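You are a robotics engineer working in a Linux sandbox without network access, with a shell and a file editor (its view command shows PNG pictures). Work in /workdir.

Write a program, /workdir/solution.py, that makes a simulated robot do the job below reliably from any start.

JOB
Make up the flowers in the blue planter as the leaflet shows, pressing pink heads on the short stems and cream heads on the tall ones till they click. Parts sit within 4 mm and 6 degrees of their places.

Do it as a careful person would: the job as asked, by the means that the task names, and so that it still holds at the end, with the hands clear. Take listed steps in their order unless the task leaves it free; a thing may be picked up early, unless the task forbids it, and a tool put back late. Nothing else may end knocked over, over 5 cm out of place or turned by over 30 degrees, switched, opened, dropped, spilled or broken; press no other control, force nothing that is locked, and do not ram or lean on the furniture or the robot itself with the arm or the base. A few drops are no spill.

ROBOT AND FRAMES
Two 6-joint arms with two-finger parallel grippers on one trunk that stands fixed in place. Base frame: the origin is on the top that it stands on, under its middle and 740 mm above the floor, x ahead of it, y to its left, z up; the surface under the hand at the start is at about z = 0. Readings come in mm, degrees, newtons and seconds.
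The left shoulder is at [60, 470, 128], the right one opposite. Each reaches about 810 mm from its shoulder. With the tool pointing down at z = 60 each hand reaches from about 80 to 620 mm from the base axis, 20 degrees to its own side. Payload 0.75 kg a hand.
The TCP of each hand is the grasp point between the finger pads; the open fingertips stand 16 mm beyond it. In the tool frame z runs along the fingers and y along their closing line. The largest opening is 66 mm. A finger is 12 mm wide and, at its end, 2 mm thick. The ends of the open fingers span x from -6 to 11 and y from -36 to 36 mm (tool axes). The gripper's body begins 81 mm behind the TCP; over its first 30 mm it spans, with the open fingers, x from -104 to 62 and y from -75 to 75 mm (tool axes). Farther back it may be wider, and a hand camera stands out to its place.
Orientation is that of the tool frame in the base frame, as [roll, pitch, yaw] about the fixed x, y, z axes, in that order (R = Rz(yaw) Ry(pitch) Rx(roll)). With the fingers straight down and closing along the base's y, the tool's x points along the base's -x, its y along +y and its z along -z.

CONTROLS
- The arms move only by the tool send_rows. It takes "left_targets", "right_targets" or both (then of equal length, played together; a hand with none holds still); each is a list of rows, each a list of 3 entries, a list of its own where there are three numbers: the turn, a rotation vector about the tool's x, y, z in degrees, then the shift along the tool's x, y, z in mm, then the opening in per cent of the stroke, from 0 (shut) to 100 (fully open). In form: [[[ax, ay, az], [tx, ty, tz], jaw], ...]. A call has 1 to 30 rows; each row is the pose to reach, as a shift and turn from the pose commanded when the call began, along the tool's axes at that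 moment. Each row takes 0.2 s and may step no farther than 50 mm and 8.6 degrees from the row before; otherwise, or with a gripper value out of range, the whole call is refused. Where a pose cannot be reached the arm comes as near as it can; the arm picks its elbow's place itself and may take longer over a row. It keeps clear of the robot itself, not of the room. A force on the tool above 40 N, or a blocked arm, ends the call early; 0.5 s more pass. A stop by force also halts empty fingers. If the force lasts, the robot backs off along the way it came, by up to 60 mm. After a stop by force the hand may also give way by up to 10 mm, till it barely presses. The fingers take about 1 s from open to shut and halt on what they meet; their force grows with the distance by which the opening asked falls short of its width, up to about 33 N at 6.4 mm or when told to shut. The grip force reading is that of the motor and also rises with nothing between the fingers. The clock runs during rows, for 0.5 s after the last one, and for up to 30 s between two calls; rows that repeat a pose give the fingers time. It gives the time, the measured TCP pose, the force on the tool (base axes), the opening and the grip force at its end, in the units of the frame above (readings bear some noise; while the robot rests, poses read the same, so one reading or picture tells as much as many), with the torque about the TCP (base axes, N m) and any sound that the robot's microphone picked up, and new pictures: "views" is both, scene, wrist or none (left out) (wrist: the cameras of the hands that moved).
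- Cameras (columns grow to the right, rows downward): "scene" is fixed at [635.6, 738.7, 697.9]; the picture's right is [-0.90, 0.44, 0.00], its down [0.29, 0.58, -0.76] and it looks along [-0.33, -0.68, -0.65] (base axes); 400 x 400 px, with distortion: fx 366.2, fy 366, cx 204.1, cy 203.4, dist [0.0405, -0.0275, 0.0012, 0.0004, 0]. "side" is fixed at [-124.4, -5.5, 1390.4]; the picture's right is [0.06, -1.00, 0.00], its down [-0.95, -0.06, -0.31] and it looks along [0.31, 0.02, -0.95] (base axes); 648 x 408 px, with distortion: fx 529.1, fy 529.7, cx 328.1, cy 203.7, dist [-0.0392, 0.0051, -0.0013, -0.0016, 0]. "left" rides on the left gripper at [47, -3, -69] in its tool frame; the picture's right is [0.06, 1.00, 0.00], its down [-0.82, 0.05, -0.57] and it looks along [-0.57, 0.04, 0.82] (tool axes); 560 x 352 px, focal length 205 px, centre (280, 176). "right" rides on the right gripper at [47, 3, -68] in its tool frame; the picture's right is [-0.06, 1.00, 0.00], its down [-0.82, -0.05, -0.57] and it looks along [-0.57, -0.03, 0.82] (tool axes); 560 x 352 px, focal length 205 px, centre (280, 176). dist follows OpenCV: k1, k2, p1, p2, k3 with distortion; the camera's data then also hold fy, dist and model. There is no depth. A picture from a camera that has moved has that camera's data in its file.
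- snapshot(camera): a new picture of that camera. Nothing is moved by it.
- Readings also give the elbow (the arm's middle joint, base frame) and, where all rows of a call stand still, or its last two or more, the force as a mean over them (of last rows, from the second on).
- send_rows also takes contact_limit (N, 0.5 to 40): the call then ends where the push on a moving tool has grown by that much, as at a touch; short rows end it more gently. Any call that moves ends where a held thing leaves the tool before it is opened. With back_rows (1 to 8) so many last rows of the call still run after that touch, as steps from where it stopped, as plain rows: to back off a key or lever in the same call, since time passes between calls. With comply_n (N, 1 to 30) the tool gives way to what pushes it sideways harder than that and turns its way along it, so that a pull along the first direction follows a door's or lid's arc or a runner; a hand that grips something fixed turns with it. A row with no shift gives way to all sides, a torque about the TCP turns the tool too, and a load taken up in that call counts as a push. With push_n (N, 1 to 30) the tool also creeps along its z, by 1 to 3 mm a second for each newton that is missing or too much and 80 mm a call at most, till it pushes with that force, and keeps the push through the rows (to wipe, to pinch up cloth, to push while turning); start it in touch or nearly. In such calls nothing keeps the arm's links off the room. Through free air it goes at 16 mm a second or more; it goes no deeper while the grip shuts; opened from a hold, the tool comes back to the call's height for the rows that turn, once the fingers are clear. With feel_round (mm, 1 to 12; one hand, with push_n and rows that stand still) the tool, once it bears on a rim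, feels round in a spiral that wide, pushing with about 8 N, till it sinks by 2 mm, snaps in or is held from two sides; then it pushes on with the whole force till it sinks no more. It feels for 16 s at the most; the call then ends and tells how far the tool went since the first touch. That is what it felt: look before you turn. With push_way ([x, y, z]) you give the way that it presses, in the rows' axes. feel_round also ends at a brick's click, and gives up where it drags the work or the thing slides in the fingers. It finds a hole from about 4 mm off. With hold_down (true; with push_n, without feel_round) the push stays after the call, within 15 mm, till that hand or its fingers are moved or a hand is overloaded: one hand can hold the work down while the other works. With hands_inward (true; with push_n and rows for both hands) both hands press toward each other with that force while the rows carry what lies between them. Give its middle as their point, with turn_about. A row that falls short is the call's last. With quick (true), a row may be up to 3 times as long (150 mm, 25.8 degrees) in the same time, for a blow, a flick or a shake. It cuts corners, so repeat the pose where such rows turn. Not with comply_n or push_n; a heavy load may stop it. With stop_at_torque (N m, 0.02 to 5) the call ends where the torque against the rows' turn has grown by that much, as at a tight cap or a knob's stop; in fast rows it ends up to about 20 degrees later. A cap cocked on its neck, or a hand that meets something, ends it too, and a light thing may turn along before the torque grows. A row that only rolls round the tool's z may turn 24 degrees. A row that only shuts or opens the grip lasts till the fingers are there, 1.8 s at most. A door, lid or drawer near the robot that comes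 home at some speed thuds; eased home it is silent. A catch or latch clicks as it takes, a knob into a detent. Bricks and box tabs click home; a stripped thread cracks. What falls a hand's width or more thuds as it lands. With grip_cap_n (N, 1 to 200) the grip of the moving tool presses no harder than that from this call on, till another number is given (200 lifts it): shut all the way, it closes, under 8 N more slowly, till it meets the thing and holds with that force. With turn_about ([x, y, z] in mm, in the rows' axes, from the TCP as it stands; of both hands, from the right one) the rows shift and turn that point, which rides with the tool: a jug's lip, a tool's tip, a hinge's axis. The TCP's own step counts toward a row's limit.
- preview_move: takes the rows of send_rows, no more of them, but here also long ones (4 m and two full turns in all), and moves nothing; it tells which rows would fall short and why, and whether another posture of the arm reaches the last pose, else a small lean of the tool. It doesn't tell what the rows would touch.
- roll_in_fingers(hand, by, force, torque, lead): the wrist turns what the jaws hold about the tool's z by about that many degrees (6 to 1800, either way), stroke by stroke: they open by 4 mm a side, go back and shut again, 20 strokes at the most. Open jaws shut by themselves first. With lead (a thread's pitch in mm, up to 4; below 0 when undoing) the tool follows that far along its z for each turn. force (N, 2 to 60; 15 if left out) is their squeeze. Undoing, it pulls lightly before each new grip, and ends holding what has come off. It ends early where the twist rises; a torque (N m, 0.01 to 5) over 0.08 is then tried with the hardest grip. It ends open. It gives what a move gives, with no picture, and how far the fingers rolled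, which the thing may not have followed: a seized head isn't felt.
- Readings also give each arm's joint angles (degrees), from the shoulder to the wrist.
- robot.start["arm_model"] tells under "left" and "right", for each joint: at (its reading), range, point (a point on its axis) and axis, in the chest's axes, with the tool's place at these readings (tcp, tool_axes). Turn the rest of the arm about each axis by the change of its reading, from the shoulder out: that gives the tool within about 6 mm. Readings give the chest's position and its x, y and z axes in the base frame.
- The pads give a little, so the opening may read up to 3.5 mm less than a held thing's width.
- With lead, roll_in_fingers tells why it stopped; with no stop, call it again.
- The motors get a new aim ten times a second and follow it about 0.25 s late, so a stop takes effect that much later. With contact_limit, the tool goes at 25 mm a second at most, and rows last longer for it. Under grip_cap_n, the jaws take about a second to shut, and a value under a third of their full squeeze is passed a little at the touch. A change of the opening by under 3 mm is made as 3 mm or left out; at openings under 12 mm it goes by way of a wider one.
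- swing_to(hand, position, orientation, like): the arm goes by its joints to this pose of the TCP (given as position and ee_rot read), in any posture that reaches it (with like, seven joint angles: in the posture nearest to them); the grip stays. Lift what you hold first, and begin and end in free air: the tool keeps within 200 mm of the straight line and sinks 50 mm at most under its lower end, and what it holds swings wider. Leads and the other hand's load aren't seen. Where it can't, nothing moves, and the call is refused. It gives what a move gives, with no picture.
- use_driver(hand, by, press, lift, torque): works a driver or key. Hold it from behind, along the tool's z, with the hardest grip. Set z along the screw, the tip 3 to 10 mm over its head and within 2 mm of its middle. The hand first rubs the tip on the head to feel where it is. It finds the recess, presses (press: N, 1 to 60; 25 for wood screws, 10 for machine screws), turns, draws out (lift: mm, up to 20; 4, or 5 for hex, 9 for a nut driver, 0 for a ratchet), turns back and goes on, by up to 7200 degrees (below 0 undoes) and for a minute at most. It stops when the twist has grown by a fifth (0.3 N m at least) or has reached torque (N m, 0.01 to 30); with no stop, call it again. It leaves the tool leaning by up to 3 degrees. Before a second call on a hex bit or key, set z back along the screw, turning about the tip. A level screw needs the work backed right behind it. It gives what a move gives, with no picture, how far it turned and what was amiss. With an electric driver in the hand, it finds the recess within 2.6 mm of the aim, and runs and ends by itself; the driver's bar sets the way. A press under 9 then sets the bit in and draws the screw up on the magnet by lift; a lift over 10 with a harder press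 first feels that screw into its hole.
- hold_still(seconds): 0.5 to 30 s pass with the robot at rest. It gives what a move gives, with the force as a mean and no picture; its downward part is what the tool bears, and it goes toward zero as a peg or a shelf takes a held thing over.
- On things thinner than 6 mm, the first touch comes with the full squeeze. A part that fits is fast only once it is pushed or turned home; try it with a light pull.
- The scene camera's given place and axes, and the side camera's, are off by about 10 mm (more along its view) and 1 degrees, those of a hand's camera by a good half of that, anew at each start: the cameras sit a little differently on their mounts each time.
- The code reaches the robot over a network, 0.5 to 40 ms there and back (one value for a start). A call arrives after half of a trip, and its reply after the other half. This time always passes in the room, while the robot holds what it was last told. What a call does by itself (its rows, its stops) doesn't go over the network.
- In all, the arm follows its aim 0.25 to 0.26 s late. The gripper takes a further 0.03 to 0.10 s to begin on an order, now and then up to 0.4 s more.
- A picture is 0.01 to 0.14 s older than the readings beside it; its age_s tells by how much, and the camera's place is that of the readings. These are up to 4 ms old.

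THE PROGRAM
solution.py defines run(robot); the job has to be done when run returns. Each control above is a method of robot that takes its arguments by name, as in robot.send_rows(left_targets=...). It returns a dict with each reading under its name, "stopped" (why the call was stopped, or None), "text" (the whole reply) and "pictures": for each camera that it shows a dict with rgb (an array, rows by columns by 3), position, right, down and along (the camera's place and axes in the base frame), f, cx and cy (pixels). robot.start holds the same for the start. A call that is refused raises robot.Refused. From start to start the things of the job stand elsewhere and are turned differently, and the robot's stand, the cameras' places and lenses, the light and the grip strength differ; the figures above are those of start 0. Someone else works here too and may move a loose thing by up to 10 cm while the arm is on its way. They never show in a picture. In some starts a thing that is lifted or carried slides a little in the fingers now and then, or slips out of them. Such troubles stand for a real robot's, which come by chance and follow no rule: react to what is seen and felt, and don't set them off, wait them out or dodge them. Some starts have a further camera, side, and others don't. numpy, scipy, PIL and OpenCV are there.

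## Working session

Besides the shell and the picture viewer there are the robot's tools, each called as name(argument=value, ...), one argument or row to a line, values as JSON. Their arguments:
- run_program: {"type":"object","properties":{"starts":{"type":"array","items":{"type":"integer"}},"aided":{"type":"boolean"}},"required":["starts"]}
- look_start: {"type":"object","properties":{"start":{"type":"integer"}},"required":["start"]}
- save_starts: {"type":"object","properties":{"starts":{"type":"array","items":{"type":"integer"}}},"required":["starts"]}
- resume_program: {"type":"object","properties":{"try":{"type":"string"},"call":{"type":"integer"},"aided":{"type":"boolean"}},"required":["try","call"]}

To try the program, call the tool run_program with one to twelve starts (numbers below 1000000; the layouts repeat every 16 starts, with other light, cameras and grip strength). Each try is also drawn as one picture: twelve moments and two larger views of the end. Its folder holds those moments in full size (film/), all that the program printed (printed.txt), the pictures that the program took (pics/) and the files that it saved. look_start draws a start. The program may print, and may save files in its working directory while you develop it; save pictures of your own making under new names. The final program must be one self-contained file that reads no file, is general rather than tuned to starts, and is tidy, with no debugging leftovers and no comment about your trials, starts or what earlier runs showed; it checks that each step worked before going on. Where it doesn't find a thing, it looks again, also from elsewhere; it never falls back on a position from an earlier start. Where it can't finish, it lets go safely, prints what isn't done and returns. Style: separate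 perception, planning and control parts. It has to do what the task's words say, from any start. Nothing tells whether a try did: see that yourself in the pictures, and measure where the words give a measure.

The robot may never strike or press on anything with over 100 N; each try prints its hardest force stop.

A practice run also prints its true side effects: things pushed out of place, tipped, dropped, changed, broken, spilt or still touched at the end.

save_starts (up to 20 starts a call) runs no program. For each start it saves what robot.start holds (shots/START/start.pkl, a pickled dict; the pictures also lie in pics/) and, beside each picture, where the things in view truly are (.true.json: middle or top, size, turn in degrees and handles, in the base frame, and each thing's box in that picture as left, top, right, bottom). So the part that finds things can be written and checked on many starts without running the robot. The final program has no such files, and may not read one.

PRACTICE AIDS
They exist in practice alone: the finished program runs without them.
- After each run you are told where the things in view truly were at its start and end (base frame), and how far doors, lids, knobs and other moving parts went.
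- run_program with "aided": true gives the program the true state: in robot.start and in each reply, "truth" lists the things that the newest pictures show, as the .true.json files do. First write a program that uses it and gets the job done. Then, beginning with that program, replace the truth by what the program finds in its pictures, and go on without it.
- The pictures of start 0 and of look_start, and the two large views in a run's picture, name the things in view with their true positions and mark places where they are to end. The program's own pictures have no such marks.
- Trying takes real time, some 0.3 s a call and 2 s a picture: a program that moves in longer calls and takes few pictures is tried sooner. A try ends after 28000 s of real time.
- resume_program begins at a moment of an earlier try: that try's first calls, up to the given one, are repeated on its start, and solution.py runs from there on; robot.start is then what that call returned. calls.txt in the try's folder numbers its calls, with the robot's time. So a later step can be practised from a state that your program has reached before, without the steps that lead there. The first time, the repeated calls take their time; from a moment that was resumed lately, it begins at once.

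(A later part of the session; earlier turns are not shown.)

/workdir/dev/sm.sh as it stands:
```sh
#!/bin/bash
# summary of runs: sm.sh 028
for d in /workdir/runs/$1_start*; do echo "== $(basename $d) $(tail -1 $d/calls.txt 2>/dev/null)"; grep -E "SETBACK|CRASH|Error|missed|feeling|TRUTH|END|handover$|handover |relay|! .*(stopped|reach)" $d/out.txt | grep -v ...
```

```bash
cd /workdir; cat src/g_plan.py
```

```text
from f_room import *
# ======================================================================================
# Planning
# ======================================================================================

PARK = np.array([15, -30, 100, 0, 90, 0]) * DEG
GOOD_COST, WORST_COST = 9.0, 40.0
# Finger openings on the way to a part (usual, and where room is tight), and the range that is read round it.
OPENING = {'block': (66, 66), 'sprig': (32, 22), 'stem': (30, 20), 'head': (64, 52)}
HELD_WIDTH = {'block': (53, 62), 'sprig': (2, 9), 'stem': (2, 9), 'head': (35, 46)}
# The stations of a motion, as (back along the fingers, up) from the pose in which the part is gripped.
PICK_WAY = ((70, 0), (30, 0), (0, 0), (0, 25), (0, 60))
PLACE_WAY = ((0, 70), (0, 35), (0, 0), (20, 0), (50, 0))
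HANDOVER_WAY = ((60, 0), (0, 0))
AT_PART = 2


def mirrored(hand, q):
    """A posture of the left arm, as the same posture of either arm."""
    return q * (SIDE[hand] ** np.array([1, 0, 0, 1, 0, 1]))


def squeeze(gap, least, wanted):
    """A cost that is nothing at the wanted gap, 2 at the least one, and rises steeply below that."""
    share = np.maximum(wanted - gap, 0) / (wanted - least)
    return 2 * share ** 2 + 60 * np.maximum(share - 1, 0)


def posture_cost(q):
    """Postures near a joint's end, with a straight wrist or with a long reach are hard to steer."""
    to_limit = np.minimum(q - JOINT_LOW, JOINT_HIGH - q).min(-1)
    reach = np.sin(q[..., 1] + 0.2) + np.sin(q[..., 1] + q[..., 2])
    return squeeze(to_limit, 2 * DEG, 14 * DEG) + squeeze(np.abs(q[..., 4]), 10 * DEG, 30 * DEG) + (reach / 1.8) ** 4


def travel_cost(a, b):
    return norm((a - b) * [1, 1, 1, 0.6, 0.6, 0.4])


class Grip:
    """A way to hold a part: the tool's pose in the part's frame, and what speaks against holding and fitting so."""

    def __init__(self, kind, tool, hold_cost=0.0):
        tilt = np.arccos(np.clip(-tool[2, 2], -1, 1)) / DEG
        self.tool, self.hold_cost = tool, hold_cost
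        self.fit_cost = {'block': (tilt / 25) ** 2, 'head': (tilt / 40) ** 3}.get(family(kind), (tilt / 85) ** 2)


def fouls_part(kind, tool):
    """Whether a hand that grips a part would touch it with its palm, or a sprig's leaves with its fingers."""
    solids = Thing(kind, inverse(tool)).solids()
    fingers = finger_balls(STEM_RADIUS * 2)
    return ((clearance(solids, PALM[:, :3], 70) - PALM[:, 3]).min() < 12
            or kind == 'sprig' and (clearance(solids[1:], fingers[:, :3], 30) - fingers[:, 3]).min() < 0)


@functools.cache
def grips_for(kind, fine=False):
    """Grips by their height on the part, the fingers' angle to it, and how far beyond the TCP it lies."""
    heights, tilts, depths = {'block': ([44], (0, 30), [12]), 'head': ([BOWL_HEIGHT], (0, 180), [4, 10]),
                              'sprig': ([52, 46, 38, 30, 22, 14] if fine else [46, 16], (25, 165), [4, 10]),
                              'stem': ([LENGTH[kind] - 22, 62], (20, 160), [4, 12])}[family(kind)]
    grips = []
    for height, tilt, depth, roll in itertools.product(heights, range(tilts[0], tilts[1] + 1, 10 if fine else 15),
                                                       depths, (0, np.pi)):
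        axes = tool_axes(0, tilt * DEG, roll)
        grips.append(Grip(kind, pose(height * UP - axes @ [PAD_MIDDLE, 0, depth], axes), 1.5 * (depth > depths[0])))
    return [grip for grip in grips if not fouls_part(kind, grip.tool)]


def spins_for(kind, step=15):
    """The turns about its own axis that leave a part as it was."""
    return pose(rotation=axis_turn(2, np.arange(0, 360, 180 if kind == 'block' else step) * DEG))


def stations(tools, way):
    back, up = np.transpose(way)
    return pose(tools[..., None, :3, 3] - back[:, None] * tools[..., None, :3, 2] + up[:, None] * UP,
                tools[..., None, :3, :3])


class Motion:
    """An arm's postures at the stations of a way, with the grip that they are for."""

    def __init__(self, hand, grip, opening, postures, cost):
        self.hand, self.grip, self.opening, self.postures, self.cost = hand, grip, opening, postures, cost


def cheapest(options):
    return min(options, key=lambda option: option.cost, default=None)


class Space:
    """The room as one arm has to mind it."""

    def __init__(self, model, room, solids, shunned):
        self.model, self.room, self.solids, self.shunned = model, room, solids, shunned
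        self.body = room.TRUNK[:3] + [Solid(pose(shoulder(model.hand) * [1, 1, 0] + 70 * UP), [0, 0, 70], 88)]

    def gaps(self, q, opening, load=NO_LOAD):
        """The centres of the arm's balls, and their gaps to what is solid and to the clutter."""
        centres, radii = self.model.balls(q, opening, load)
        hard, soft = np.minimum(centres[..., 2], 90), clearance([self.room.clutter], centres, 90)
        for part, horizon in ((np.s_[:FINGER_BALLS], 50), (np.s_[FINGER_BALLS:HAND_BALLS], 85),
                              (np.s_[HAND_BALLS:ARM_BALLS], 90), (np.s_[ARM_BALLS:], 60)):
            hard[..., part] = np.minimum(hard[..., part], clearance(self.solids, centres[..., part, :], horizon))
        upper_arm = centres[..., ARM_BALLS - len(UPPER_ARM):ARM_BALLS:2, :]
        to_own_arm = norm(centres[..., FINGER_BALLS:HAND_BALLS, None, :] - upper_arm[..., None, :, :]).min(-1) - 60
        hard[..., FINGER_BALLS:HAND_BALLS] = np.minimum(hard[..., FINGER_BALLS:HAND_BALLS], to_own_arm)
        hard -= radii
        # The robot keeps its hand off its body by its own readings; that limit needs little margin.
        as_read = carry(forward(self.model.hand, q), np.vstack([finger_balls(opening), PALM])[:, :3])
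        to_body = clearance(self.body, as_read, 80) - radii[:HAND_BALLS] - 13
        hard[..., :HAND_BALLS] = np.minimum(hard[..., :HAND_BALLS], 2.5 * to_body)
        return centres, hard, soft - radii

    def costs(self, tools, opening, now=None, keep_off=0.0, haste=0.4):
        """Postures and costs for runs of tool poses (..., station, 4, 4), each with the better bend of the wrist."""
        q = np.stack([self.model.joints(tools, flip) for flip in (False, True)], -3)
        cost = posture_cost(q).max(-1) + 99 * (np.abs(np.diff(q, axis=-2)).max((-1, -2), initial=0) > 40 * DEG)
        if now is not None:
            cost += travel_cost(q[..., 0, :], now) * haste
        for bad in self.shunned:
            alike = (np.abs((tools * bad)[..., :3, 1:3].sum(-2)) > np.cos(20 * DEG)).all(-1)
            cost += 3 * (alike & (norm(tools[..., :3, 3] - bad[:3, 3]) < 30)).any(-1)[..., None]
        cost = np.nan_to_num(cost + [0, 0.3], nan=np.inf)
        q = np.where((cost[..., 1] < cost[..., 0])[..., None, None], q[..., 1, :, :], q[..., 0, :, :])
        cost = np.where(np.isnan(q).any((-1, -2)), np.inf, cost.min(-1))
        fingertips = carry(tools, [[PAD_MIDDLE, y * opening / 2, 14] for y in (-1, 1)])
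        palm_ends = carry(tools, [[0, -60, -90], [0, 60, -90], [-92, 3, -120], [50, 0, -84]])
        cost[(fingertips[..., 2].min((-1, -2)) < -3) | (palm_ends[..., 2].min((-1, -2)) < 8)] = np.inf
        open_runs = np.argwhere(cost < WORST_COST)
        for batch in np.array_split(open_runs, len(open_runs) // 200 + 1):
            at = tuple(batch.T)
            _, hard, soft = self.gaps(q[at], opening)
            hard, soft = hard.min(-2) - keep_off, soft.min(-2) - keep_off
            cost[at] += (squeeze(hard[:, :FINGER_BALLS].min(1), 0.5, 9)
                         + np.minimum(squeeze(soft[:, :FINGER_BALLS].min(1), -6, 6), 4 + 9 * keep_off)
                         + squeeze(np.minimum(hard, soft)[:, FINGER_BALLS:].min(1), 4, 32))
        return q, cost

    def motions(self, frames, grips, way, opening, now=None, haste=0.4, shut=None, frame_costs=0.0):
        """For each grip, the best motion with the part in one of the frames; the fingers may have to shut so far."""
        tools = frames @ np.array([grip.tool for grip in grips])[:, None]
        q, cost = self.costs(stations(tools, way), opening, now, 0.0, haste)
        cost += frame_costs
        if shut is not None:
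            swept, at = np.vstack([finger_balls(shut), finger_balls((shut + opening) / 2)]), cost < WORST_COST
            gaps = clearance(self.solids, carry(tools[at], swept[:, :3]), 30) - swept[:, 3]
            cost[at] += squeeze(gaps.min(1), 0, 5)
        return [Motion(self.model.hand, grips[g], opening, q[g, k], cost[g, k]) for g, k in enumerate(cost.argmin(1))]

    def waypoints(self, start, goal, chance):
        """Postures that may help to get from start to goal: raised ones, the parked one, and blends."""
        points = [start, goal]
        for q in (start, goal):
            lifted = stations(self.model.tool(q), [(0, 35), (0, 80), (0, 150), (40, 20), (60, 80)])
            points += [near for near in self.model.joints(lifted, q[4] < 0) if np.abs(near - q).max() < 1.2]
            points += [q + angle * DEG * np.array([0, -1, 0.4, 0, 0.6 * np.cos(q[3]), 0]) for angle in (10, 22, 40)]
            points += [np.r_[q[0], PARK[1:3], q[3:]], np.r_[q[0], PARK[1:5], q[5]]]
        points = np.array(points)
        a, b = points[chance.integers(len(points), size=(2, 90))]
        blends = a + chance.random((90, 1)) * (b - a) + chance.normal(size=(90, 6)) * np.linspace(0, 0.4, 90)[:, None]
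        points = np.vstack([points, blends])
        return points[np.all((points > JOINT_LOW) & (points < JOINT_HIGH), 1) | (np.arange(len(points)) < 2)]

    def route(self, start, goal, opening, load=NO_LOAD, upright=None):
        """The corners of a free way; upright is a direction in the tool frame that has to keep pointing up."""
        ends = self.gaps(np.array([start, goal]), opening, load)

        def free(q, margin):
            centres, hard, soft = self.gaps(q, opening, load)
            gain = margin / 120 * norm(centres[:, None] - ends[0]) - 1.5
            good = np.all([(gap >= np.minimum(margin, (at_ends + gain).min(1))).all(1)
                           for gap, at_ends in ((hard, ends[1]), (soft, ends[2]))], 0)
            return good if upright is None else good & ((self.model.tool(q)[:, :3, :3] @ upright)[:, 2] > 0.93)

        for seed, margin in enumerate((30, 30, 18, 8)):
            points = self.waypoints(start, goal, np.random.default_rng(seed))
            points = points[free(points, margin) | (np.arange(len(points)) < 2)]
            lengths, checked = travel_cost(points[:, None], points) + 0.2, set()
            while len(checked) < 150:
                far, onward = dijkstra(lengths, indices=1, return_predecessors=True)
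                if np.isinf(far[0]):
                    break
                way = [0]
                while way[-1] != 1:
                    way.append(onward[way[-1]])
                legs = [leg for leg in zip(way, way[1:]) if leg not in checked]
                if not legs:
                    return list(points[way[1:]])
                for a, b in legs:
                    checked.add((a, b))
                    count = 3 + int(travel_cost(points[a], points[b]) / (1.7 * DEG))
                    if not free(np.linspace(points[a], points[b], count), margin).all():
                        lengths[a, b] = lengths[b, a] = 0
                        break
        return None


class Goal:
    """Where a part is to be let go: frames, each with a cost; fitted tells that it goes into or onto another."""

    def __init__(self, frames, fitted, costs=0.0):
        self.frames, self.fitted, self.costs = frames, fitted, costs


class Transfer:
    """How a part gets from where it is to a goal: a pick, perhaps a handover (give, take), and a placing."""

    def __init__(self, goal, pick, place, handover=None):
        self.goal, self.pick, self.place, self.handover = goal, pick, place, handover
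        self.cost = pick.cost + place.cost + (sum(motion.cost for motion in handover) / 2 + 4 if handover else 0)


class Sight:
    """Points to be looked at, from one of some ranges and slopes (degrees), the first ones preferred.

    A new view should cross those from the used eyes, differ from the useless ones, and not have the backdrop
    (solids) behind the points. The things in skip hide nothing.
    """

    def __init__(self, points, ranges, slopes, skip=(), backdrop=()):
        self.points, self.ranges, self.slopes, self.skip, self.backdrop = points, ranges, slopes, skip, backdrop
        self.used, self.useless = [], []


def hand_gap_cost(kind, first, seconds):
    """How near two hands come that hold a part with these tool poses."""
    balls = np.vstack([finger_balls(OPENING[family(kind)][0]), finger_balls(HELD_WIDTH[family(kind)][0])] + [PALM])
    fingers, costs = 2 * FINGER_BALLS, []
    for second in seconds:
        gaps = cdist(carry(first, balls[:, :3]), carry(second, balls[:, :3])) - balls[:, 3] - balls[:, 3:]
        costs.append(squeeze(gaps[:fingers, :fingers].min(), 3, 12) + squeeze(gaps[fingers:, fingers:].min(), 15, 55)
                     + squeeze(min(gaps[fingers:, :fingers].min(), gaps[:fingers, fingers:].min()), 8, 30))
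    return np.array(costs)


class Planner:
    """Chooses hands, grips and postures."""

    def __init__(self, models, room):
        self.models, self.room, self.shunned = models, room, []

    def shun(self, *motions):
        """Makes later plans keep away from tool poses in which something has gone wrong."""
        for motion in motions:
            self.shunned.append((motion.hand, self.models[motion.hand].tool(motion.postures[:AT_PART + 1][-1])))

    def space(self, hand, skip=(), other_arm=None):
        """other_arm gives the other arm's solids; left out, that arm is parked."""
        if other_arm is None:
            other_arm = self.models[OTHER[hand]].solids(mirrored(OTHER[hand], PARK), 40)
        return Space(self.models[hand], self.room, self.room.solids(skip) + other_arm,
                     [tool for its_hand, tool in self.shunned if its_hand == hand])

    @staticmethod
    def spun(thing, step):
        """The frames in which a loose thing may be taken to lie."""
        frame = thing.frame if thing.kind == 'block' else upright_frame(thing.at(0), thing.axis)
        return frame @ spins_for(thing.kind, step)

    def picks(self, hand, thing, fine):
        kind = family(thing.kind)
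        motions = self.space(hand, [thing]).motions(self.spun(thing, 7.5 if fine else 15), grips_for(thing.kind, fine),
                                                    PICK_WAY, OPENING[kind][fine], shut=HELD_WIDTH[kind][0])
        for motion in motions:
            motion.cost += motion.grip.hold_cost + fine
        return motions

    def adjusted_pick(self, thing, pick):
        """The pick that is most like an earlier one, for the thing as it is now seen to lie."""
        space = self.space(pick.hand, [thing])
        space.shunned = []
        return space.motions(self.spun(thing, 2), [pick.grip], PICK_WAY, pick.opening, pick.postures[0], 8,
                             HELD_WIDTH[family(thing.kind)][0])[0]

    def all_picks(self, thing):
        """Both hands' ways to pick a thing up; they are sought more finely where none is good."""
        picks = []
        for fine in (False, True):
            if not any(pick.cost < GOOD_COST / 2 for pick in picks):
                picks += [pick for hand in SIDE for pick in self.picks(hand, thing, fine)]
        return [pick for pick in picks if pick.cost < WORST_COST]

    def pick_cost(self, thing, gone=(), added=()):
        """What the best pick of a thing costs, with some things taken out of the room and others added."""
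        present = self.room.things
        self.room.things = [other for other in present if other not in gone] + list(added)
        try:
            return min((pick.cost for pick in self.all_picks(thing)), default=WORST_COST)
        finally:
            self.room.things = present

    def places(self, hand, thing, goal, grips):
        motions = self.space(hand, [thing]).motions(goal.frames, grips, PLACE_WAY, OPENING[family(thing.kind)][1],
                                                    frame_costs=goal.costs)
        for motion in motions:
            motion.cost += motion.grip.fit_cost * goal.fitted
        return motions

    def handover(self, thing, goal, picks, places):
        """The best transfer by one of these picks, a handover in the air, and one of these placings."""
        kind, skip, spins, pairs = thing.kind, [thing], spins_for(thing.kind, 30), []
        for pick, place in itertools.product(picks, places):
            costs = hand_gap_cost(kind, pick.grip.tool, spins @ place.grip.tool) + place.grip.hold_cost
            pairs += [(pick.cost + place.cost + costs[k], costs[k], pick, place, spins[k]) for k in costs.argsort()[:2]]
        chance = np.random.default_rng(0)
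        middles = chance.uniform([200, -260, 150], [430, 260, 340], (700, 3))
        frames = pose(middles, Rotation.random(700, chance).as_matrix()) @ pose(-LENGTH[kind] / 2 * UP)
        load = Thing(kind, np.eye(4)).balls()
        load_cost = squeeze(clearance(self.room.solids(skip), carry(frames, load[:, :3]), 70).min(1), 40, 70)
        opening, best = OPENING[family(kind)][0], None
        for total, gap_cost, pick, place, spin in sorted(pairs, key=lambda pair: pair[0])[:6]:
            if total > (best.cost - 4 if best else WORST_COST):
                break
            (q_give, give_cost), (q_take, take_cost) = (
                self.space(motion.hand, skip, []).costs(stations(frames @ tool, HANDOVER_WAY), opening, None, 15)
                for motion, tool in ((pick, pick.grip.tool), (place, spin @ place.grip.tool)))
            cost = give_cost + take_cost + load_cost + frames[:, 2, 3] / 300
            for k in cost.argsort()[:20]:
                giver = self.models[pick.hand].solids(q_give[k, -1], opening)
                centres, radii = self.models[place.hand].balls(q_take[k, -1], opening)
                if cost[k] < WORST_COST and min((clearance(giver, centres, 99) - radii)[HAND_BALLS:].min(),
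                                                (clearance(giver[2:], centres, 99) - radii).min()) > 40:
                    both = (Motion(pick.hand, pick.grip, opening, q_give[k], cost[k]),
                            Motion(place.hand, place.grip, opening, q_take[k], 2 * gap_cost))
                    best = cheapest([Transfer(goal, pick, place, both)] + [best] * (best is not None))
                    break
        return best

    def transfer(self, thing, goal, picks):
        """The best way to bring a thing to a goal by one of the picks; None if there is none."""
        picks = sorted(picks, key=lambda pick: pick.cost)
        options = []
        for hand in SIDE:
            own = [pick for pick in picks if pick.hand == hand]
            if own:
                places = self.places(hand, thing, goal, [pick.grip for pick in own])
                options += [Transfer(goal, pick, place) for pick, place in zip(own, places)]
        if thing.kind != 'block' and not any(option.cost < picks[0].cost + 6 for option in options):
            for hand in sorted({OTHER[pick.hand] for pick in picks}):
                places = self.places(hand, thing, goal, grips_for(thing.kind))
                options.append(self.handover(thing, goal, [pick for pick in picks if pick.hand != hand][:24],
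                                             sorted(places, key=lambda place: place.cost + place.grip.hold_cost)[:8]))
        return cheapest(option for option in options if option and option.cost < WORST_COST)

    def spare_places(self, thing, near):
        """Goals on bare table, clear of everything else, the roomiest near a point first."""
        spots = lattice([140, -420, 0], [520, 420, 0], 30.0).reshape(-1, 3)
        if family(thing.kind) == 'head':
            lies = [pose()]
        elif thing.kind == 'block':
            lies = pose(rotation=axis_turn(2, np.arange(0, 180, 30) * DEG))
        else:
            lift = 24 if thing.kind == 'sprig' else 6
            lies = [upright_frame(lift * UP - way * LENGTH[thing.kind] / 2, way)
                    for way in heading(np.arange(8) * 45 * DEG)]
        frames = (pose(spots)[:, None] @ np.array(lies)).reshape(-1, 4, 4)
        balls = Thing(thing.kind, np.eye(4)).balls()
        solids = self.room.solids([thing]) + [self.room.clutter]
        solids += [Solid(planter.frame, PLANTER_SIZE / 2, 40) for planter in self.room.of_kind('planter')]
        gaps = (clearance(solids, carry(frames, balls[:, :3]), 90) - balls[:, 3]).min(1)
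        cost = squeeze(gaps, 12, 60) + norm(frames[:, :2, 3] - near[:2]) / 250
        while cost.min() < 5:
            frame = frames[cost.argmin()]
            yield Goal(frame @ spins_for(thing.kind), False)
            cost[cost.argmin()] = np.inf
            cost += 1.5 * np.exp(-(norm(frames[:, :3, 3] - frame[:3, 3]) / 100) ** 2)

    def relay(self, thing, goal, picks):
        """A transfer to a spare place from which the thing can go on to the goal, if one is given."""
        best, was = None, thing.frame
        for spare in itertools.islice(self.spare_places(thing, np.array([300.0, 0])), 5):
            first = self.transfer(thing, spare, picks)
            thing.frame = spare.frames[0]
            second = first and goal and self.transfer(thing, goal, self.all_picks(thing))
            thing.frame = was
            if first and (second or not goal):
                first.cost += (second.cost if second else 0) + 5
                best = cheapest([first] + [best] * (best is not None))
                if best.cost < cheapest(picks).cost + 12:
                    break
        return best

    def best_transfer(self, thing, goal, picks):
        """Straight to the goal where that goes well, else by way of a spare place."""
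        best = self.transfer(thing, goal, picks) if goal and picks else None
        if picks and (best is None or best.cost > cheapest(picks).cost + 12):
            best = cheapest(option for option in (best, self.relay(thing, goal, picks)) if option)
        return best

    def viewpoints(self, hand, sight, screens, other_arm, now):
        """Postures from which a hand's camera has this sight, the best first."""
        target, model = sight.points.mean(0), self.models[hand]
        far, slope, side, roll, off = (grid.ravel() for grid in np.meshgrid(
            sight.ranges, sight.slopes, np.arange(0, 360, 15), np.arange(0, 360, 60), [13, 28]))
        looks = tool_axes(side * DEG, (90 - slope) * DEG, roll * DEG)
        eyes, axes = target - far[:, None] * looks[..., 2], looks @ axis_turn(1, off * DEG)
        tools = pose(eyes - axes @ model.mount[:3, 3], axes)
        cost = 2.5 * far / sight.ranges[0] + np.abs(slope - sight.slopes[0]) / 20
        for eye in sight.used:
            apart = norm(np.cross(unit((eye - target) * [1, 1, 0.5]), unit((eyes - target) * [1, 1, 0.5])))
            cost += 2 / (0.05 + apart ** 2)
        for eye in sight.useless:
            cost += 8 * np.exp(-(norm(unit(eye - target) - unit(eyes - target)) / (20 * DEG)) ** 2)
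        spots, which = np.unique(eyes.round(1), axis=0, return_inverse=True)
        x, y, z = np.moveaxis((sight.points - eyes[:, None]) @ axes, -1, 0)
        down, aside = np.arctan2(-x, z) / DEG, np.abs(y) / np.hypot(x, z)
        past_fingers = (down > 0) & (down < 60) & (aside < np.where(down < 23, 0.9, 0.25))
        cost += 12 * (1 - (in_sight(spots[:, None], sight.points, screens, 2.5)[which] & past_fingers).mean(1))
        if sight.backdrop:
            behind = in_sight(2 * sight.points - spots[:, None], sight.points, sight.backdrop, 2.5)
            cost += 4 * (1 - behind.mean(1))[which]
        q, more = self.space(hand, (), other_arm).costs(tools[:, None], FULL_OPENING, now, 22)
        cost += np.where(more < GOOD_COST, more, np.inf)
        return [q[k, 0] for k in cost.argsort()[:16:4] if np.isfinite(cost[k])]
```

run_program(
  starts=[17,20,28,23,19,22],
  aided=true,
)

```text
start 17: the program ran to its end; ended at 2627 s after 1411 calls; force stops 0; side effects: none; picture: runs/030_start17/film.png
truly, at the start (base frame, mm): blue stoneware planter middle [227.0, 124.0, 22.0], turned -101.0 degrees; drilled oak block middle [474.0, 70.0, 25.0], turned -112.0 degrees; leaf sprig middle [394.0, -316.0, 39.0], turned 54.0 degrees; leaf sprig middle [116.0, -206.0, 26.0], turned -99.0 degrees; leaf sprig middle [324.0, -160.0, 26.0], turned 100.0 degrees; leaf sprig middle [733.0, -204.0, 16.0], turned -90.0 degrees; short flower stem middle [458.0, -134.0, 73.0], turned -89.0 degrees; short flower stem middle [459.0, -200.0, 73.0], turned -89.0 degrees; short flower stem middle [460.0, -265.0, 73.0], turned -89.0 degrees; tall flower stem middle [515.0, -102.0, 97.0], turned -89.0 degrees; tall flower stem middle [516.0, -168.0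, 97.0], turned -89.0 degrees; tall flower stem middle [517.0, -234.0, 97.0], turned -89.0 degrees; tall flower stem middle [519.0, -299.0, 97.0], turned -89.0 degrees; pink flower head middle [336.0, 120.0, 20.0], turned -105.0 degrees; pink flower head middle [237.0, 563.0, 20.0], turned 61.0 degrees; pink flower head middle [319.0, 411.0, 30.0], turned 21.0 degrees
truly, at the end (base frame, mm): blue stoneware planter middle [223.0, 125.0, 22.0], turned -101.0 degrees; drilled oak block middle [223.0, 124.0, 33.0], turned 79.0 degrees; leaf sprig middle [245.0, 156.0, 69.0], turned 93.0 degrees; leaf sprig middle [218.0, 19.0, 69.0], turned 150.0 degrees; leaf sprig middle [232.0, 87.0, 69.0], turned 154.0 degrees; leaf sprig middle [260.0, 223.0, 69.0], turned 104.0 degrees; short flower stem middle [253.0, 190.0, 75.0], turned -29.0 degrees; short flower stem middle [239.0, 121.0, 75.0], turned -28.0 degrees; short flower stem middle [225.0, 53.0, 75.0], turned -67.0 degrees; tall flower stem middle [226.0, 229.0, 99.0], turned -117.0 degrees; tall flower stem middle [215.0, 160.0, 99.0], turned -87.0 degrees; tall flower stem middle [200.0, 94.0, 99.0], turned 18.0 degrees; tall flower stem middle [188.0, 25.0, 99.0], turned -56.0 degrees; pink flower head middle [253.0, 189.0, 153.0], turned 40.0 degrees; pink flower head middle [225.0, 53.0, 153.0], turned 19.0 degrees; pink flower head middle [239.0, 121.0, 153.0], turned -47.0 degrees
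block: the block did not go into its place
block: the block did not go into its place
sprig: no way to take a sprig was found
sprig: no way to take a sprig was found
sprig: no way to take a sprig was found
sprig: no way to take a sprig was found
sprig: no way to take a sprig was found
sprig: no way to take a sprig was found
sprig: no way to take a sprig was found
sprig: no way to take a sprig was found
sprig: no way to take a sprig was found
sprig: no way to take a sprig was found
pink head: the pink head missed its stem
pink head: the pink head missed its stem
tall stem: the tall stem did not go into its place
cream head: the cream head missed its stem
sprig: the fingers did not get round the sprig
sprig: the sprig did not go into its place
sprig: the sprig has slipped in the fingers
The arrangement is made up.

start 20: the program ran to its end; ended at 1982 s after 1187 calls; force stops 1, the hardest at 40 N; side effects: none; picture: runs/030_start20/film.png
truly, at the start (base frame, mm): blue stoneware planter middle [285.0, 270.0, 22.0], turned -90.0 degrees; drilled oak block middle [505.0, 256.0, 25.0], turned -99.0 degrees; leaf sprig middle [385.0, 179.0, 26.0], turned 56.0 degrees; leaf sprig middle [558.0, -7.0, 26.0], turned -91.0 degrees; leaf sprig middle [567.0, -105.0, 26.0], turned -25.0 degrees; leaf sprig middle [169.0, -145.0, 26.0], turned -164.0 degrees; short flower stem middle [405.0, 46.0, 73.0], turned -90.0 degrees; short flower stem middle [405.0, -20.0, 73.0], turned -90.0 degrees; short flower stem middle [405.0, -86.0, 73.0], turned -90.0 degrees; tall flower stem middle [463.0, 77.0, 97.0], turned -90.0 degrees; tall flower stem middle [463.0, 11.0, 97.0], turned -90.0 degrees; tall flower stem middle [463.0, -55.0, 97.0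], turned -90.0 degrees; tall flower stem middle [463.0, -121.0, 97.0], turned -90.0 degrees; pink flower head middle [474.0, 531.0, 30.0], turned -10.0 degrees; pink flower head middle [405.0, 512.0, 30.0], turned -59.0 degrees; pink flower head middle [539.0, 604.0, 20.0], turned 24.0 degrees
truly, at the end (base frame, mm): blue stoneware planter middle [280.0, 277.0, 22.0], turned -90.0 degrees; drilled oak block middle [279.0, 278.0, 33.0], turned -90.0 degrees; leaf sprig middle [264.0, 313.0, 69.0], turned 154.0 degrees; leaf sprig middle [263.0, 173.0, 69.0], turned -24.0 degrees; leaf sprig middle [263.0, 243.0, 69.0], turned 168.0 degrees; leaf sprig middle [264.0, 383.0, 69.0], turned 40.0 degrees; short flower stem middle [264.0, 348.0, 75.0], turned -75.0 degrees; short flower stem middle [263.0, 278.0, 75.0], turned -113.0 degrees; short flower stem middle [263.0, 208.0, 75.0], turned -73.0 degrees; tall flower stem middle [297.0, 384.0, 99.0], turned -92.0 degrees; tall flower stem middle [297.0, 313.0, 99.0], turned -89.0 degrees; tall flower stem middle [296.0, 244.0, 99.0], turned -65.0 degrees; tall flower stem middle [296.0, 174.0, 99.0], turned -53.0 degrees; pink flower head middle [265.0, 348.0, 153.0], turned -9.0 degrees; pink flower head middle [263.0, 278.0, 153.0], turned -106.0 degrees; pink flower head middle [263.0, 208.0, 153.0], turned -80.0 degrees
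block: the block did not go into its place
block: the block did not go into its place
block: the block did not go into its place
pink head: the pink head missed its stem
pink head: the pink head missed its stem
pink head: the pink head has slipped in the fingers
tall stem: the tall stem has slipped in the fingers
The arrangement is made up.

start 28: the program ran to its end; ended at 2978 s after 1684 calls; force stops 0; side effects: fl leaf2 on the floor; picture: runs/030_start28/film.png
truly, at the start (base frame, mm): blue stoneware planter middle [185.0, -30.0, 22.0], turned -90.0 degrees; drilled oak block middle [335.0, -30.0, 25.0], turned -90.0 degrees; leaf sprig middle [418.0, 125.0, 30.0], turned -91.0 degrees; leaf sprig middle [512.0, -324.0, 26.0], turned -16.0 degrees; leaf sprig middle [223.0, -25.0, 48.0], turned 53.0 degrees; leaf sprig middle [-2.0, -194.0, 26.0], turned 101.0 degrees; short flower stem middle [308.0, -243.0, 73.0], turned -95.0 degrees; short flower stem middle [303.0, -309.0, 73.0], turned -95.0 degrees; short flower stem middle [297.0, -375.0, 73.0], turned -95.0 degrees; tall flower stem middle [368.0, -218.0, 97.0], turned -95.0 degrees; tall flower stem middle [363.0, -284.0, 97.0], turned -95.0 degrees; tall flower stem middle [357.0, -349.0, 97.0], turned -95.0 degrees; tall flower stem middle [351.0, -414.0, 97.0], turned -95.0 degrees; pink flower head middle [92.0, 24.0, 20.0], turned 161.0 degrees; pink flower head middle [418.0, -40.0, 20.0], turned 0.0 degrees; pink flower head middle [69.0, 192.0, 20.0], turned 18.0 degrees
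truly, at the end (base frame, mm): blue stoneware planter middle [185.0, -29.0, 22.0], turned -90.0 degrees; drilled oak block middle [184.0, -30.0, 33.0], turned -90.0 degrees; leaf sprig middle [168.0, 75.0, 69.0], turned 37.0 degrees; leaf sprig middle [168.0, -65.0, 69.0], turned 107.0 degrees; leaf sprig middle [-1332.0, -2196.0, -714.0], turned 66.0 degrees; leaf sprig middle [168.0, 5.0, 69.0], turned 142.0 degrees; short flower stem middle [169.0, -100.0, 75.0], turned -55.0 degrees; short flower stem middle [169.0, -30.0, 75.0], turned -61.0 degrees; short flower stem middle [169.0, 40.0, 75.0], turned -38.0 degrees; tall flower stem middle [199.0, -136.0, 99.0], turned -65.0 degrees; tall flower stem middle [199.0, -64.0, 99.0], turned -48.0 degrees; tall flower stem middle [201.0, 75.0, 99.0], turned -27.0 degrees; tall flower stem middle [201.0, 5.0, 99.0], turned -23.0 degrees; pink flower head middle [169.0, -100.0, 153.0], turned -167.0 degrees; pink flower head middle [169.0, -30.0, 153.0], turned 58.0 degrees; pink flower head middle [169.0, 40.0, 153.0], turned 32.0 degrees
sprig: the sprig is not in the fingers
sprig: no loose sprig is in sight
pink head: the pink head missed its stem
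pink head: the pink head missed its stem
pink head: the pink head missed its stem
pink head: the pink head missed its stem
pink head: the pink head missed its stem
tall stem: the tall stem is not where it was
cream head: the cream head is not where it was
cream head: the cream head is not where it was
sprig: no loose sprig is in sight
Not done: sprig at hole 7 (not fitted)

start 23: the program ran to its end; ended at 1676 s after 1035 calls; force stops 0; side effects: none; picture: runs/030_start23/film.png
truly, at the start (base frame, mm): blue stoneware planter middle [331.0, 88.0, 22.0], turned -84.0 degrees; drilled oak block middle [479.0, 60.0, 25.0], turned -97.0 degrees; leaf sprig middle [149.0, -64.0, 26.0], turned -142.0 degrees; leaf sprig middle [518.0, -167.0, 26.0], turned 19.0 degrees; leaf sprig middle [202.0, -318.0, 26.0], turned -136.0 degrees; leaf sprig middle [260.0, -143.0, 26.0], turned -34.0 degrees; short flower stem middle [405.0, -154.0, 73.0], turned -90.0 degrees; short flower stem middle [405.0, -220.0, 73.0], turned -90.0 degrees; short flower stem middle [405.0, -286.0, 73.0], turned -90.0 degrees; tall flower stem middle [463.0, -124.0, 97.0], turned -90.0 degrees; tall flower stem middle [463.0, -190.0, 97.0], turned -90.0 degrees; tall flower stem middle [463.0, -256.0, 97.0], turned -90.0 degrees; tall flower stem middle [463.0, -321.0, 97.0], turned -90.0 degrees; pink flower head middle [240.0, 361.0, 20.0], turned 81.0 degrees; pink flower head middle [324.0, 351.0, 30.0], turned -162.0 degrees; pink flower head middle [364.0, 519.0, 20.0], turned 164.0 degrees
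truly, at the end (base frame, mm): blue stoneware planter middle [326.0, 91.0, 22.0], turned -85.0 degrees; drilled oak block middle [325.0, 92.0, 33.0], turned -85.0 degrees; leaf sprig middle [300.0, 195.0, 69.0], turned 32.0 degrees; leaf sprig middle [318.0, -15.0, 69.0], turned 96.0 degrees; leaf sprig middle [306.0, 125.0, 69.0], turned 135.0 degrees; leaf sprig middle [312.0, 55.0, 69.0], turned 83.0 degrees; short flower stem middle [314.0, 21.0, 75.0], turned -76.0 degrees; short flower stem middle [308.0, 91.0, 75.0], turned -70.0 degrees; short flower stem middle [304.0, 160.0, 75.0], turned -65.0 degrees; tall flower stem middle [332.0, 197.0, 99.0], turned -123.0 degrees; tall flower stem middle [348.0, -10.0, 99.0], turned -70.0 degrees; tall flower stem middle [343.0, 59.0, 99.0], turned -87.0 degrees; tall flower stem middle [338.0, 127.0, 99.0], turned -87.0 degrees; pink flower head middle [304.0, 160.0, 153.0], turned 72.0 degrees; pink flower head middle [313.0, 23.0, 153.0], turned -175.0 degrees; pink flower head middle [306.0, 93.0, 153.0], turned 121.0 degrees
pink head: the pink head missed its stem
pink head: the pink head missed its stem
pink head: the pink head is not where it was
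The arrangement is made up.

start 19: the program ran to its end; ended at 2600 s after 1363 calls; force stops 0; side effects: none; picture: runs/030_start19/film.png
truly, at the start (base frame, mm): blue stoneware planter middle [231.0, 8.0, 22.0], turned -109.0 degrees; drilled oak block middle [466.0, 39.0, 25.0], turned 94.0 degrees; leaf sprig middle [280.0, -4.0, 34.0], turned 12.0 degrees; leaf sprig middle [164.0, -257.0, 26.0], turned -6.0 degrees; leaf sprig middle [573.0, -271.0, 26.0], turned 136.0 degrees; leaf sprig middle [317.0, -316.0, 33.0], turned -27.0 degrees; short flower stem middle [405.0, -204.0, 73.0], turned -90.0 degrees; short flower stem middle [405.0, -270.0, 73.0], turned -90.0 degrees; short flower stem middle [405.0, -336.0, 73.0], turned -90.0 degrees; tall flower stem middle [463.0, -174.0, 97.0], turned -90.0 degrees; tall flower stem middle [463.0, -240.0, 97.0], turned -90.0 degrees; tall flower stem middle [463.0, -306.0, 97.0], turned -90.0 degrees; tall flower stem middle [463.0, -371.0, 97.0], turned -90.0 degrees; pink flower head middle [438.0, 340.0, 30.0], turned -115.0 degrees; pink flower head middle [188.0, 243.0, 20.0], turned 20.0 degrees; pink flower head middle [614.0, 286.0, 20.0], turned -155.0 degrees
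truly, at the end (base frame, mm): blue stoneware planter middle [231.0, 8.0, 22.0], turned -109.0 degrees; drilled oak block middle [230.0, 10.0, 33.0], turned 71.0 degrees; leaf sprig middle [234.0, -29.0, 69.0], turned -8.0 degrees; leaf sprig middle [210.0, -95.0, 69.0], turned 151.0 degrees; leaf sprig middle [279.0, 103.0, 69.0], turned -155.0 degrees; leaf sprig middle [257.0, 37.0, 69.0], turned 130.0 degrees; short flower stem middle [245.0, 5.0, 75.0], turned -37.0 degrees; short flower stem middle [223.0, -62.0, 75.0], turned -85.0 degrees; tall flower stem middle [249.0, 115.0, 99.0], turned -36.0 degrees; tall flower stem middle [226.0, 50.0, 99.0], turned -34.0 degrees; tall flower stem middle [204.0, -17.0, 99.0], turned -39.0 degrees; tall flower stem middle [180.0, -83.0, 99.0], turned -33.0 degrees; pink flower head middle [244.0, 7.0, 153.0], turned -163.0 degrees; pink flower head middle [223.0, -62.0, 153.0], turned 16.0 degrees; pink flower head middle [271.0, 72.0, 153.0], turned 39.0 degrees; cream flower head middle [206.0, -16.0, 200.0], turned 14.0 degrees
pink head: the pink head and its place cannot be seen well
pink head: the pink head and its place cannot be seen well
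pink head: the pink head and its place cannot be seen well
pink head: the pink head and its place cannot be seen well
pink head: the pink head and its place cannot be seen well
pink head: the pink head and its place cannot be seen well
pink head: the pink head and its place cannot be seen well
pink head: the pink head and its place cannot be seen well
pink head: the pink head and its place cannot be seen well
pink head: the pink head and its place cannot be seen well
cream head: the cream head is not where it was
cream head: the cream head has slipped in the fingers
pink head: the pink head is not to be seen in the fingers
pink head: the pink head has slipped in the fingers
The arrangement is made up.

start 22: the program ran to its end; ended at 2032 s after 1185 calls; force stops 0; side effects: none; picture: runs/030_start22/film.png
truly, at the start (base frame, mm): blue stoneware planter middle [190.0, 46.0, 22.0], turned 83.0 degrees; drilled oak block middle [312.0, 97.0, 25.0], turned 99.0 degrees; leaf sprig middle [460.0, 79.0, 15.0], turned 83.0 degrees; leaf sprig middle [267.0, -294.0, 15.0], turned 63.0 degrees; leaf sprig middle [463.0, -121.0, 26.0], turned -176.0 degrees; leaf sprig middle [592.0, -241.0, 26.0], turned 20.0 degrees; short flower stem middle [355.0, -104.0, 73.0], turned -90.0 degrees; short flower stem middle [355.0, -170.0, 73.0], turned -90.0 degrees; short flower stem middle [355.0, -236.0, 73.0], turned -90.0 degrees; tall flower stem middle [413.0, -74.0, 97.0], turned -90.0 degrees; tall flower stem middle [413.0, -140.0, 97.0], turned -90.0 degrees; tall flower stem middle [413.0, -206.0, 97.0], turned -90.0 degrees; tall flower stem middle [413.0, -271.0, 97.0], turned -90.0 degrees; pink flower head middle [559.0, 439.0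, 20.0], turned -136.0 degrees; pink flower head middle [167.0, 258.0, 20.0], turned -161.0 degrees; pink flower head middle [343.0, 429.0, 30.0], turned 82.0 degrees
truly, at the end (base frame, mm): blue stoneware planter middle [190.0, 46.0, 22.0], turned 83.0 degrees; drilled oak block middle [190.0, 46.0, 33.0], turned 83.0 degrees; leaf sprig middle [202.0, 9.0, 69.0], turned -52.0 degrees; leaf sprig middle [220.0, 148.0, 69.0], turned 157.0 degrees; leaf sprig middle [211.0, 79.0, 69.0], turned 171.0 degrees; leaf sprig middle [193.0, -60.0, 69.0], turned 119.0 degrees; short flower stem middle [215.0, 114.0, 75.0], turned -66.0 degrees; short flower stem middle [206.0, 44.0, 75.0], turned -53.0 degrees; short flower stem middle [197.0, -25.0, 75.0], turned -40.0 degrees; tall flower stem middle [188.0, 152.0, 99.0], turned -123.0 degrees; tall flower stem middle [179.0, 83.0, 99.0], turned -53.0 degrees; tall flower stem middle [170.0, 14.0, 99.0], turned -53.0 degrees; tall flower stem middle [161.0, -55.0, 99.0], turned -31.0 degrees; pink flower head middle [206.0, 44.0, 153.0], turned 158.0 degrees; pink flower head middle [197.0, -25.0, 153.0], turned 131.0 degrees; pink flower head middle [215.0, 114.0, 153.0], turned 14.0 degrees
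sprig: the sprig is not to be seen in the fingers
pink head: the pink head missed its stem
cream head: the cream head is not where it was
cream head: the cream head is not where it was
cream head: the cream head is not where it was
cream head: the cream head is not where it was
cream head: the cream head missed its stem
The arrangement is made up.
```

```bash
cd /workdir; dev/sm.sh 030 200 | cut -c1-220
```

```text
== 030_start17 1411 2627.0 s snapshot
122 feeling at 1.25 [0.8 1.5 1.3]
125    ! send_rows {'stopped': 'stopped in row 3 (left hand): it sank and bears again, or is held from two sides; the commanded pose is now the measured one', 'the left tool went since the first touch
130 SETBACK the block did not go into its place
148 feeling at 0.24 [0.4 1.2 0.2]
151    ! send_rows {'stopped': 'stopped in row 3 (left hand): it sank and bears again, or is held from two sides; the commanded pose is now the measured one', 'the left tool went since the first touch
155 SETBACK the block did not go into its place
178 feeling at 2.72 [-0.6 -0.   2.7]
181    ! send_rows {'stopped': 'stopped in row 3 (left hand): it sank and bears again, or is held from two sides; the commanded pose is now the measured one', 'the left tool went since the first touch
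289 HOLD sprig right 5.3 handover 
335 SETBACK no way to take a sprig was found
355 SETBACK no way to take a sprig was found
363    ! send_rows {'right hand out of reach, approached as far as the arm can': "row 20 (row 20: the arm can't take that pose from this posture; short by 6.0 mm and 8.0 degrees)"}
373 SETBACK no way to take a sprig was found
389 SETBACK no way to take a sprig was found
405 SETBACK no way to take a sprig was found
421 SETBACK no way to take a sprig was found
438 SETBACK no way to take a sprig was found
454 SETBACK no way to take a sprig was found
470 SETBACK no way to take a sprig was found
486 SETBACK no way to take a sprig was found
559 feeling at -0.63 [-1.6 -3.4 -0.6]
562    ! send_rows {'stopped': 'stopped in row 3 (right hand): it sank and bears again, or is held from two sides; the commanded pose is now the measured one', 'the right tool went since the first tou
661 SETBACK the pink head missed its stem
742 SETBACK the pink head missed its stem
835    ! send_rows {'right hand out of reach, approached as far as the arm can': "row 9 (row 9: the arm can't take that pose from this posture; short by 37.0 mm and 5.0 degrees)"}
868 feeling at 0.11 [-0.5 -2.3  0.1]
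873 SETBACK the tall stem did not go into its place
928    ! send_rows {'left hand out of reach, approached as far as the arm can': "row 15 (row 15: the arm can't take that pose from this posture; short by 7.0 mm and 5.0 degrees)"}
1127 SETBACK the cream head missed its stem
1165    ! send_rows {'right hand out of reach, approached as far as the arm can': "row 10 (row 10: the arm can't take that pose from this posture; short by 28.0 mm and 3.0 degrees)"}
1291 SETBACK the fingers did not get round the sprig
1320 HOLD sprig right 9.3  relay
1367 feeling at 0.27 [0.42 0.75 0.27]
1372 SETBACK the sprig did not go into its place
1381 SETBACK the sprig has slipped in the fingers
1398 feeling at -0.1 [ 0.57  0.6  -0.1 ]
1401    ! send_rows {'stopped': 'stopped in row 3 (left hand): it sank and bears again, or is held from two sides; the commanded pose is now the measured one', 'the left tool went since the first touc
1410 END t=2627 cpu=196 mb=446
1411 TRUTH block:1,0,0 sprig:0,0,0 sprig:1,0,0 sprig:1,0,0 sprig:2,0,1 short:1,0,0 short:1,0,0 short:0,0,0 tall:3,0,2 tall:3,0,2 tall:1,0,0 tall:1,0,1 pink:2,1,3 pink:0,1,0 pink:1,1,0
== 030_start19 1363 2600.3 s snapshot
91 HOLD sprig right 6  relay
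290 HOLD sprig right 5.2 handover 
587 HOLD pink head left 6.6 handover 
618 SETBACK the pink head and its place cannot be seen well
633 SETBACK the pink head and its place cannot be seen well
651 SETBACK the pink head and its place cannot be seen well
667 SETBACK the pink head and its place cannot be seen well
685 SETBACK the pink head and its place cannot be seen well
700 SETBACK the pink head and its place cannot be seen well
719 SETBACK the pink head and its place cannot be seen well
736 SETBACK the pink head and its place cannot be seen well
751 SETBACK the pink head and its place cannot be seen well
766 SETBACK the pink head and its place cannot be seen well
766 HOLD pink head right 5.5  relay
1131 SETBACK the cream head is not where it was
1161 HOLD cream head right 5 handover 
1169 SETBACK the cream head has slipped in the fingers
1169 HOLD cream head right 5.2 handover 
1248 HOLD pink head right 8 handover 
1256 SETBACK the pink head is not to be seen in the fingers
1256 HOLD pink head right 7.6 handover 
1286 SETBACK the pink head has slipped in the fingers
1286 HOLD pink head left 11.1  relay
1362 END t=2600 cpu=392 mb=445
1363 TRUTH block:2,0,0 sprig:1,0,0 sprig:2,0,0 sprig:2,0,0 sprig:1,0,0 short:2,0,2 short:2,0,2 short:1,0,0 tall:3,0,1 tall:4,0,2!! tall:3,0,1 tall:4,0,1!! pink:5,1,2!! pink:1,1,0 pink:4,1,2!!
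== 030_start20 1187 1981.7 s snapshot
119 SETBACK the block did not go into its place
150 SETBACK the block did not go into its place
182 SETBACK the block did not go into its place
367 HOLD sprig right 8.2 handover 
639 SETBACK the pink head missed its stem
719 SETBACK the pink head missed its stem
733 SETBACK the pink head has slipped in the fingers
791 SETBACK the tall stem has slipped in the fingers
1111    ! send_rows {'stopped': 'stopped in row 2 (left hand): the force on the tool passed its limit at 40 N (the readings are from after the stop); the commanded pose is now the measured one', 'hear
1186 END t=1980 cpu=144 mb=433
1187 TRUTH block:1,0,0 sprig:1,0,0 sprig:1,0,0 sprig:1,0,0 sprig:1,0,0 short:1,0,0 short:1,0,0 short:1,0,0 tall:2,0,1 tall:1,0,1 tall:2,0,1 tall:2,0,1 pink:1,1,0 pink:1,1,0 pink:1,1,0
== 030_start22 1185 2031.7 s snapshot
222 HOLD sprig right 5.6 handover 
281 HOLD sprig right 5.3 handover 
291 SETBACK the sprig is not to be seen in the fingers
291 HOLD sprig right 5.3 handover 
568 SETBACK the pink head missed its stem
932    ! send_rows {'right hand out of reach, approached as far as the arm can': "row 13 (row 13: the arm can't take that pose from this posture; short by 21.0 mm and 3.0 degrees)"}
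941 SETBACK the cream head is not where it was
1013 SETBACK the cream head is not where it was
1032 SETBACK the cream head is not where it was
1051 SETBACK the cream head is not where it was
1081 HOLD cream head left 8.9 handover 
1123 SETBACK the cream head missed its stem
1184 END t=2030 cpu=160 mb=449
1185 TRUTH block:0,0,0 sprig:0,0,0 sprig:1,0,0 sprig:1,0,0 sprig:0,0,0 short:1,0,0 short:0,0,0 short:1,0,0 tall:1,0,1 tall:1,0,0 tall:1,0,0 tall:1,0,0 pink:0,1,0 pink:1,1,0 pink:1,1,0
== 030_start23 1035 1675.7 s snapshot
108 feeling at 2.73 [-1.7  0.3  2.7]
500 SETBACK the pink head missed its stem
529 SETBACK the pink head missed its stem
576 SETBACK the pink head is not where it was
1034 END t=1674 cpu=104 mb=437
1035 TRUTH block:1,0,0 sprig:1,0,0 sprig:1,0,0 sprig:1,0,0 sprig:1,0,0 short:2,0,1 short:2,0,2 short:1,0,0 tall:1,0,0 tall:4,0,2!! tall:2,0,1 tall:1,0,0 pink:1,1,0 pink:4,1,1!! pink:5,1,2!!
== 030_start28 1684 2977.8 s snapshot
92 HOLD sprig left 6.3  relay
168 HOLD pink head left 5.6  relay
195 SETBACK the sprig is not in the fingers
337 SETBACK no loose sprig is in sight
752 SETBACK the pink head missed its stem
786 SETBACK the pink head missed its stem
876 SETBACK the pink head missed its stem
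906 SETBACK the pink head missed its stem
947 SETBACK the pink head missed its stem
1026 SETBACK the tall stem is not where it was
1362 SETBACK the cream head is not where it was
1386 SETBACK the cream head is not where it was
1420 HOLD cream head left 5.8 handover 
1488 SETBACK no loose sprig is in sight
1683 END t=2978 cpu=220 mb=434
1684 TRUTH block:1,0,0 sprig:1,0,0 sprig:1,0,0 sprig:2550,-783,97!! sprig:1,0,0 short:1,0,0 short:1,0,0 short:1,0,0 tall:3,0,1 tall:2,0,2 tall:1,0,0 tall:1,0,0 pink:1,1,0 pink:1,1,0 pink:1,1,0
```

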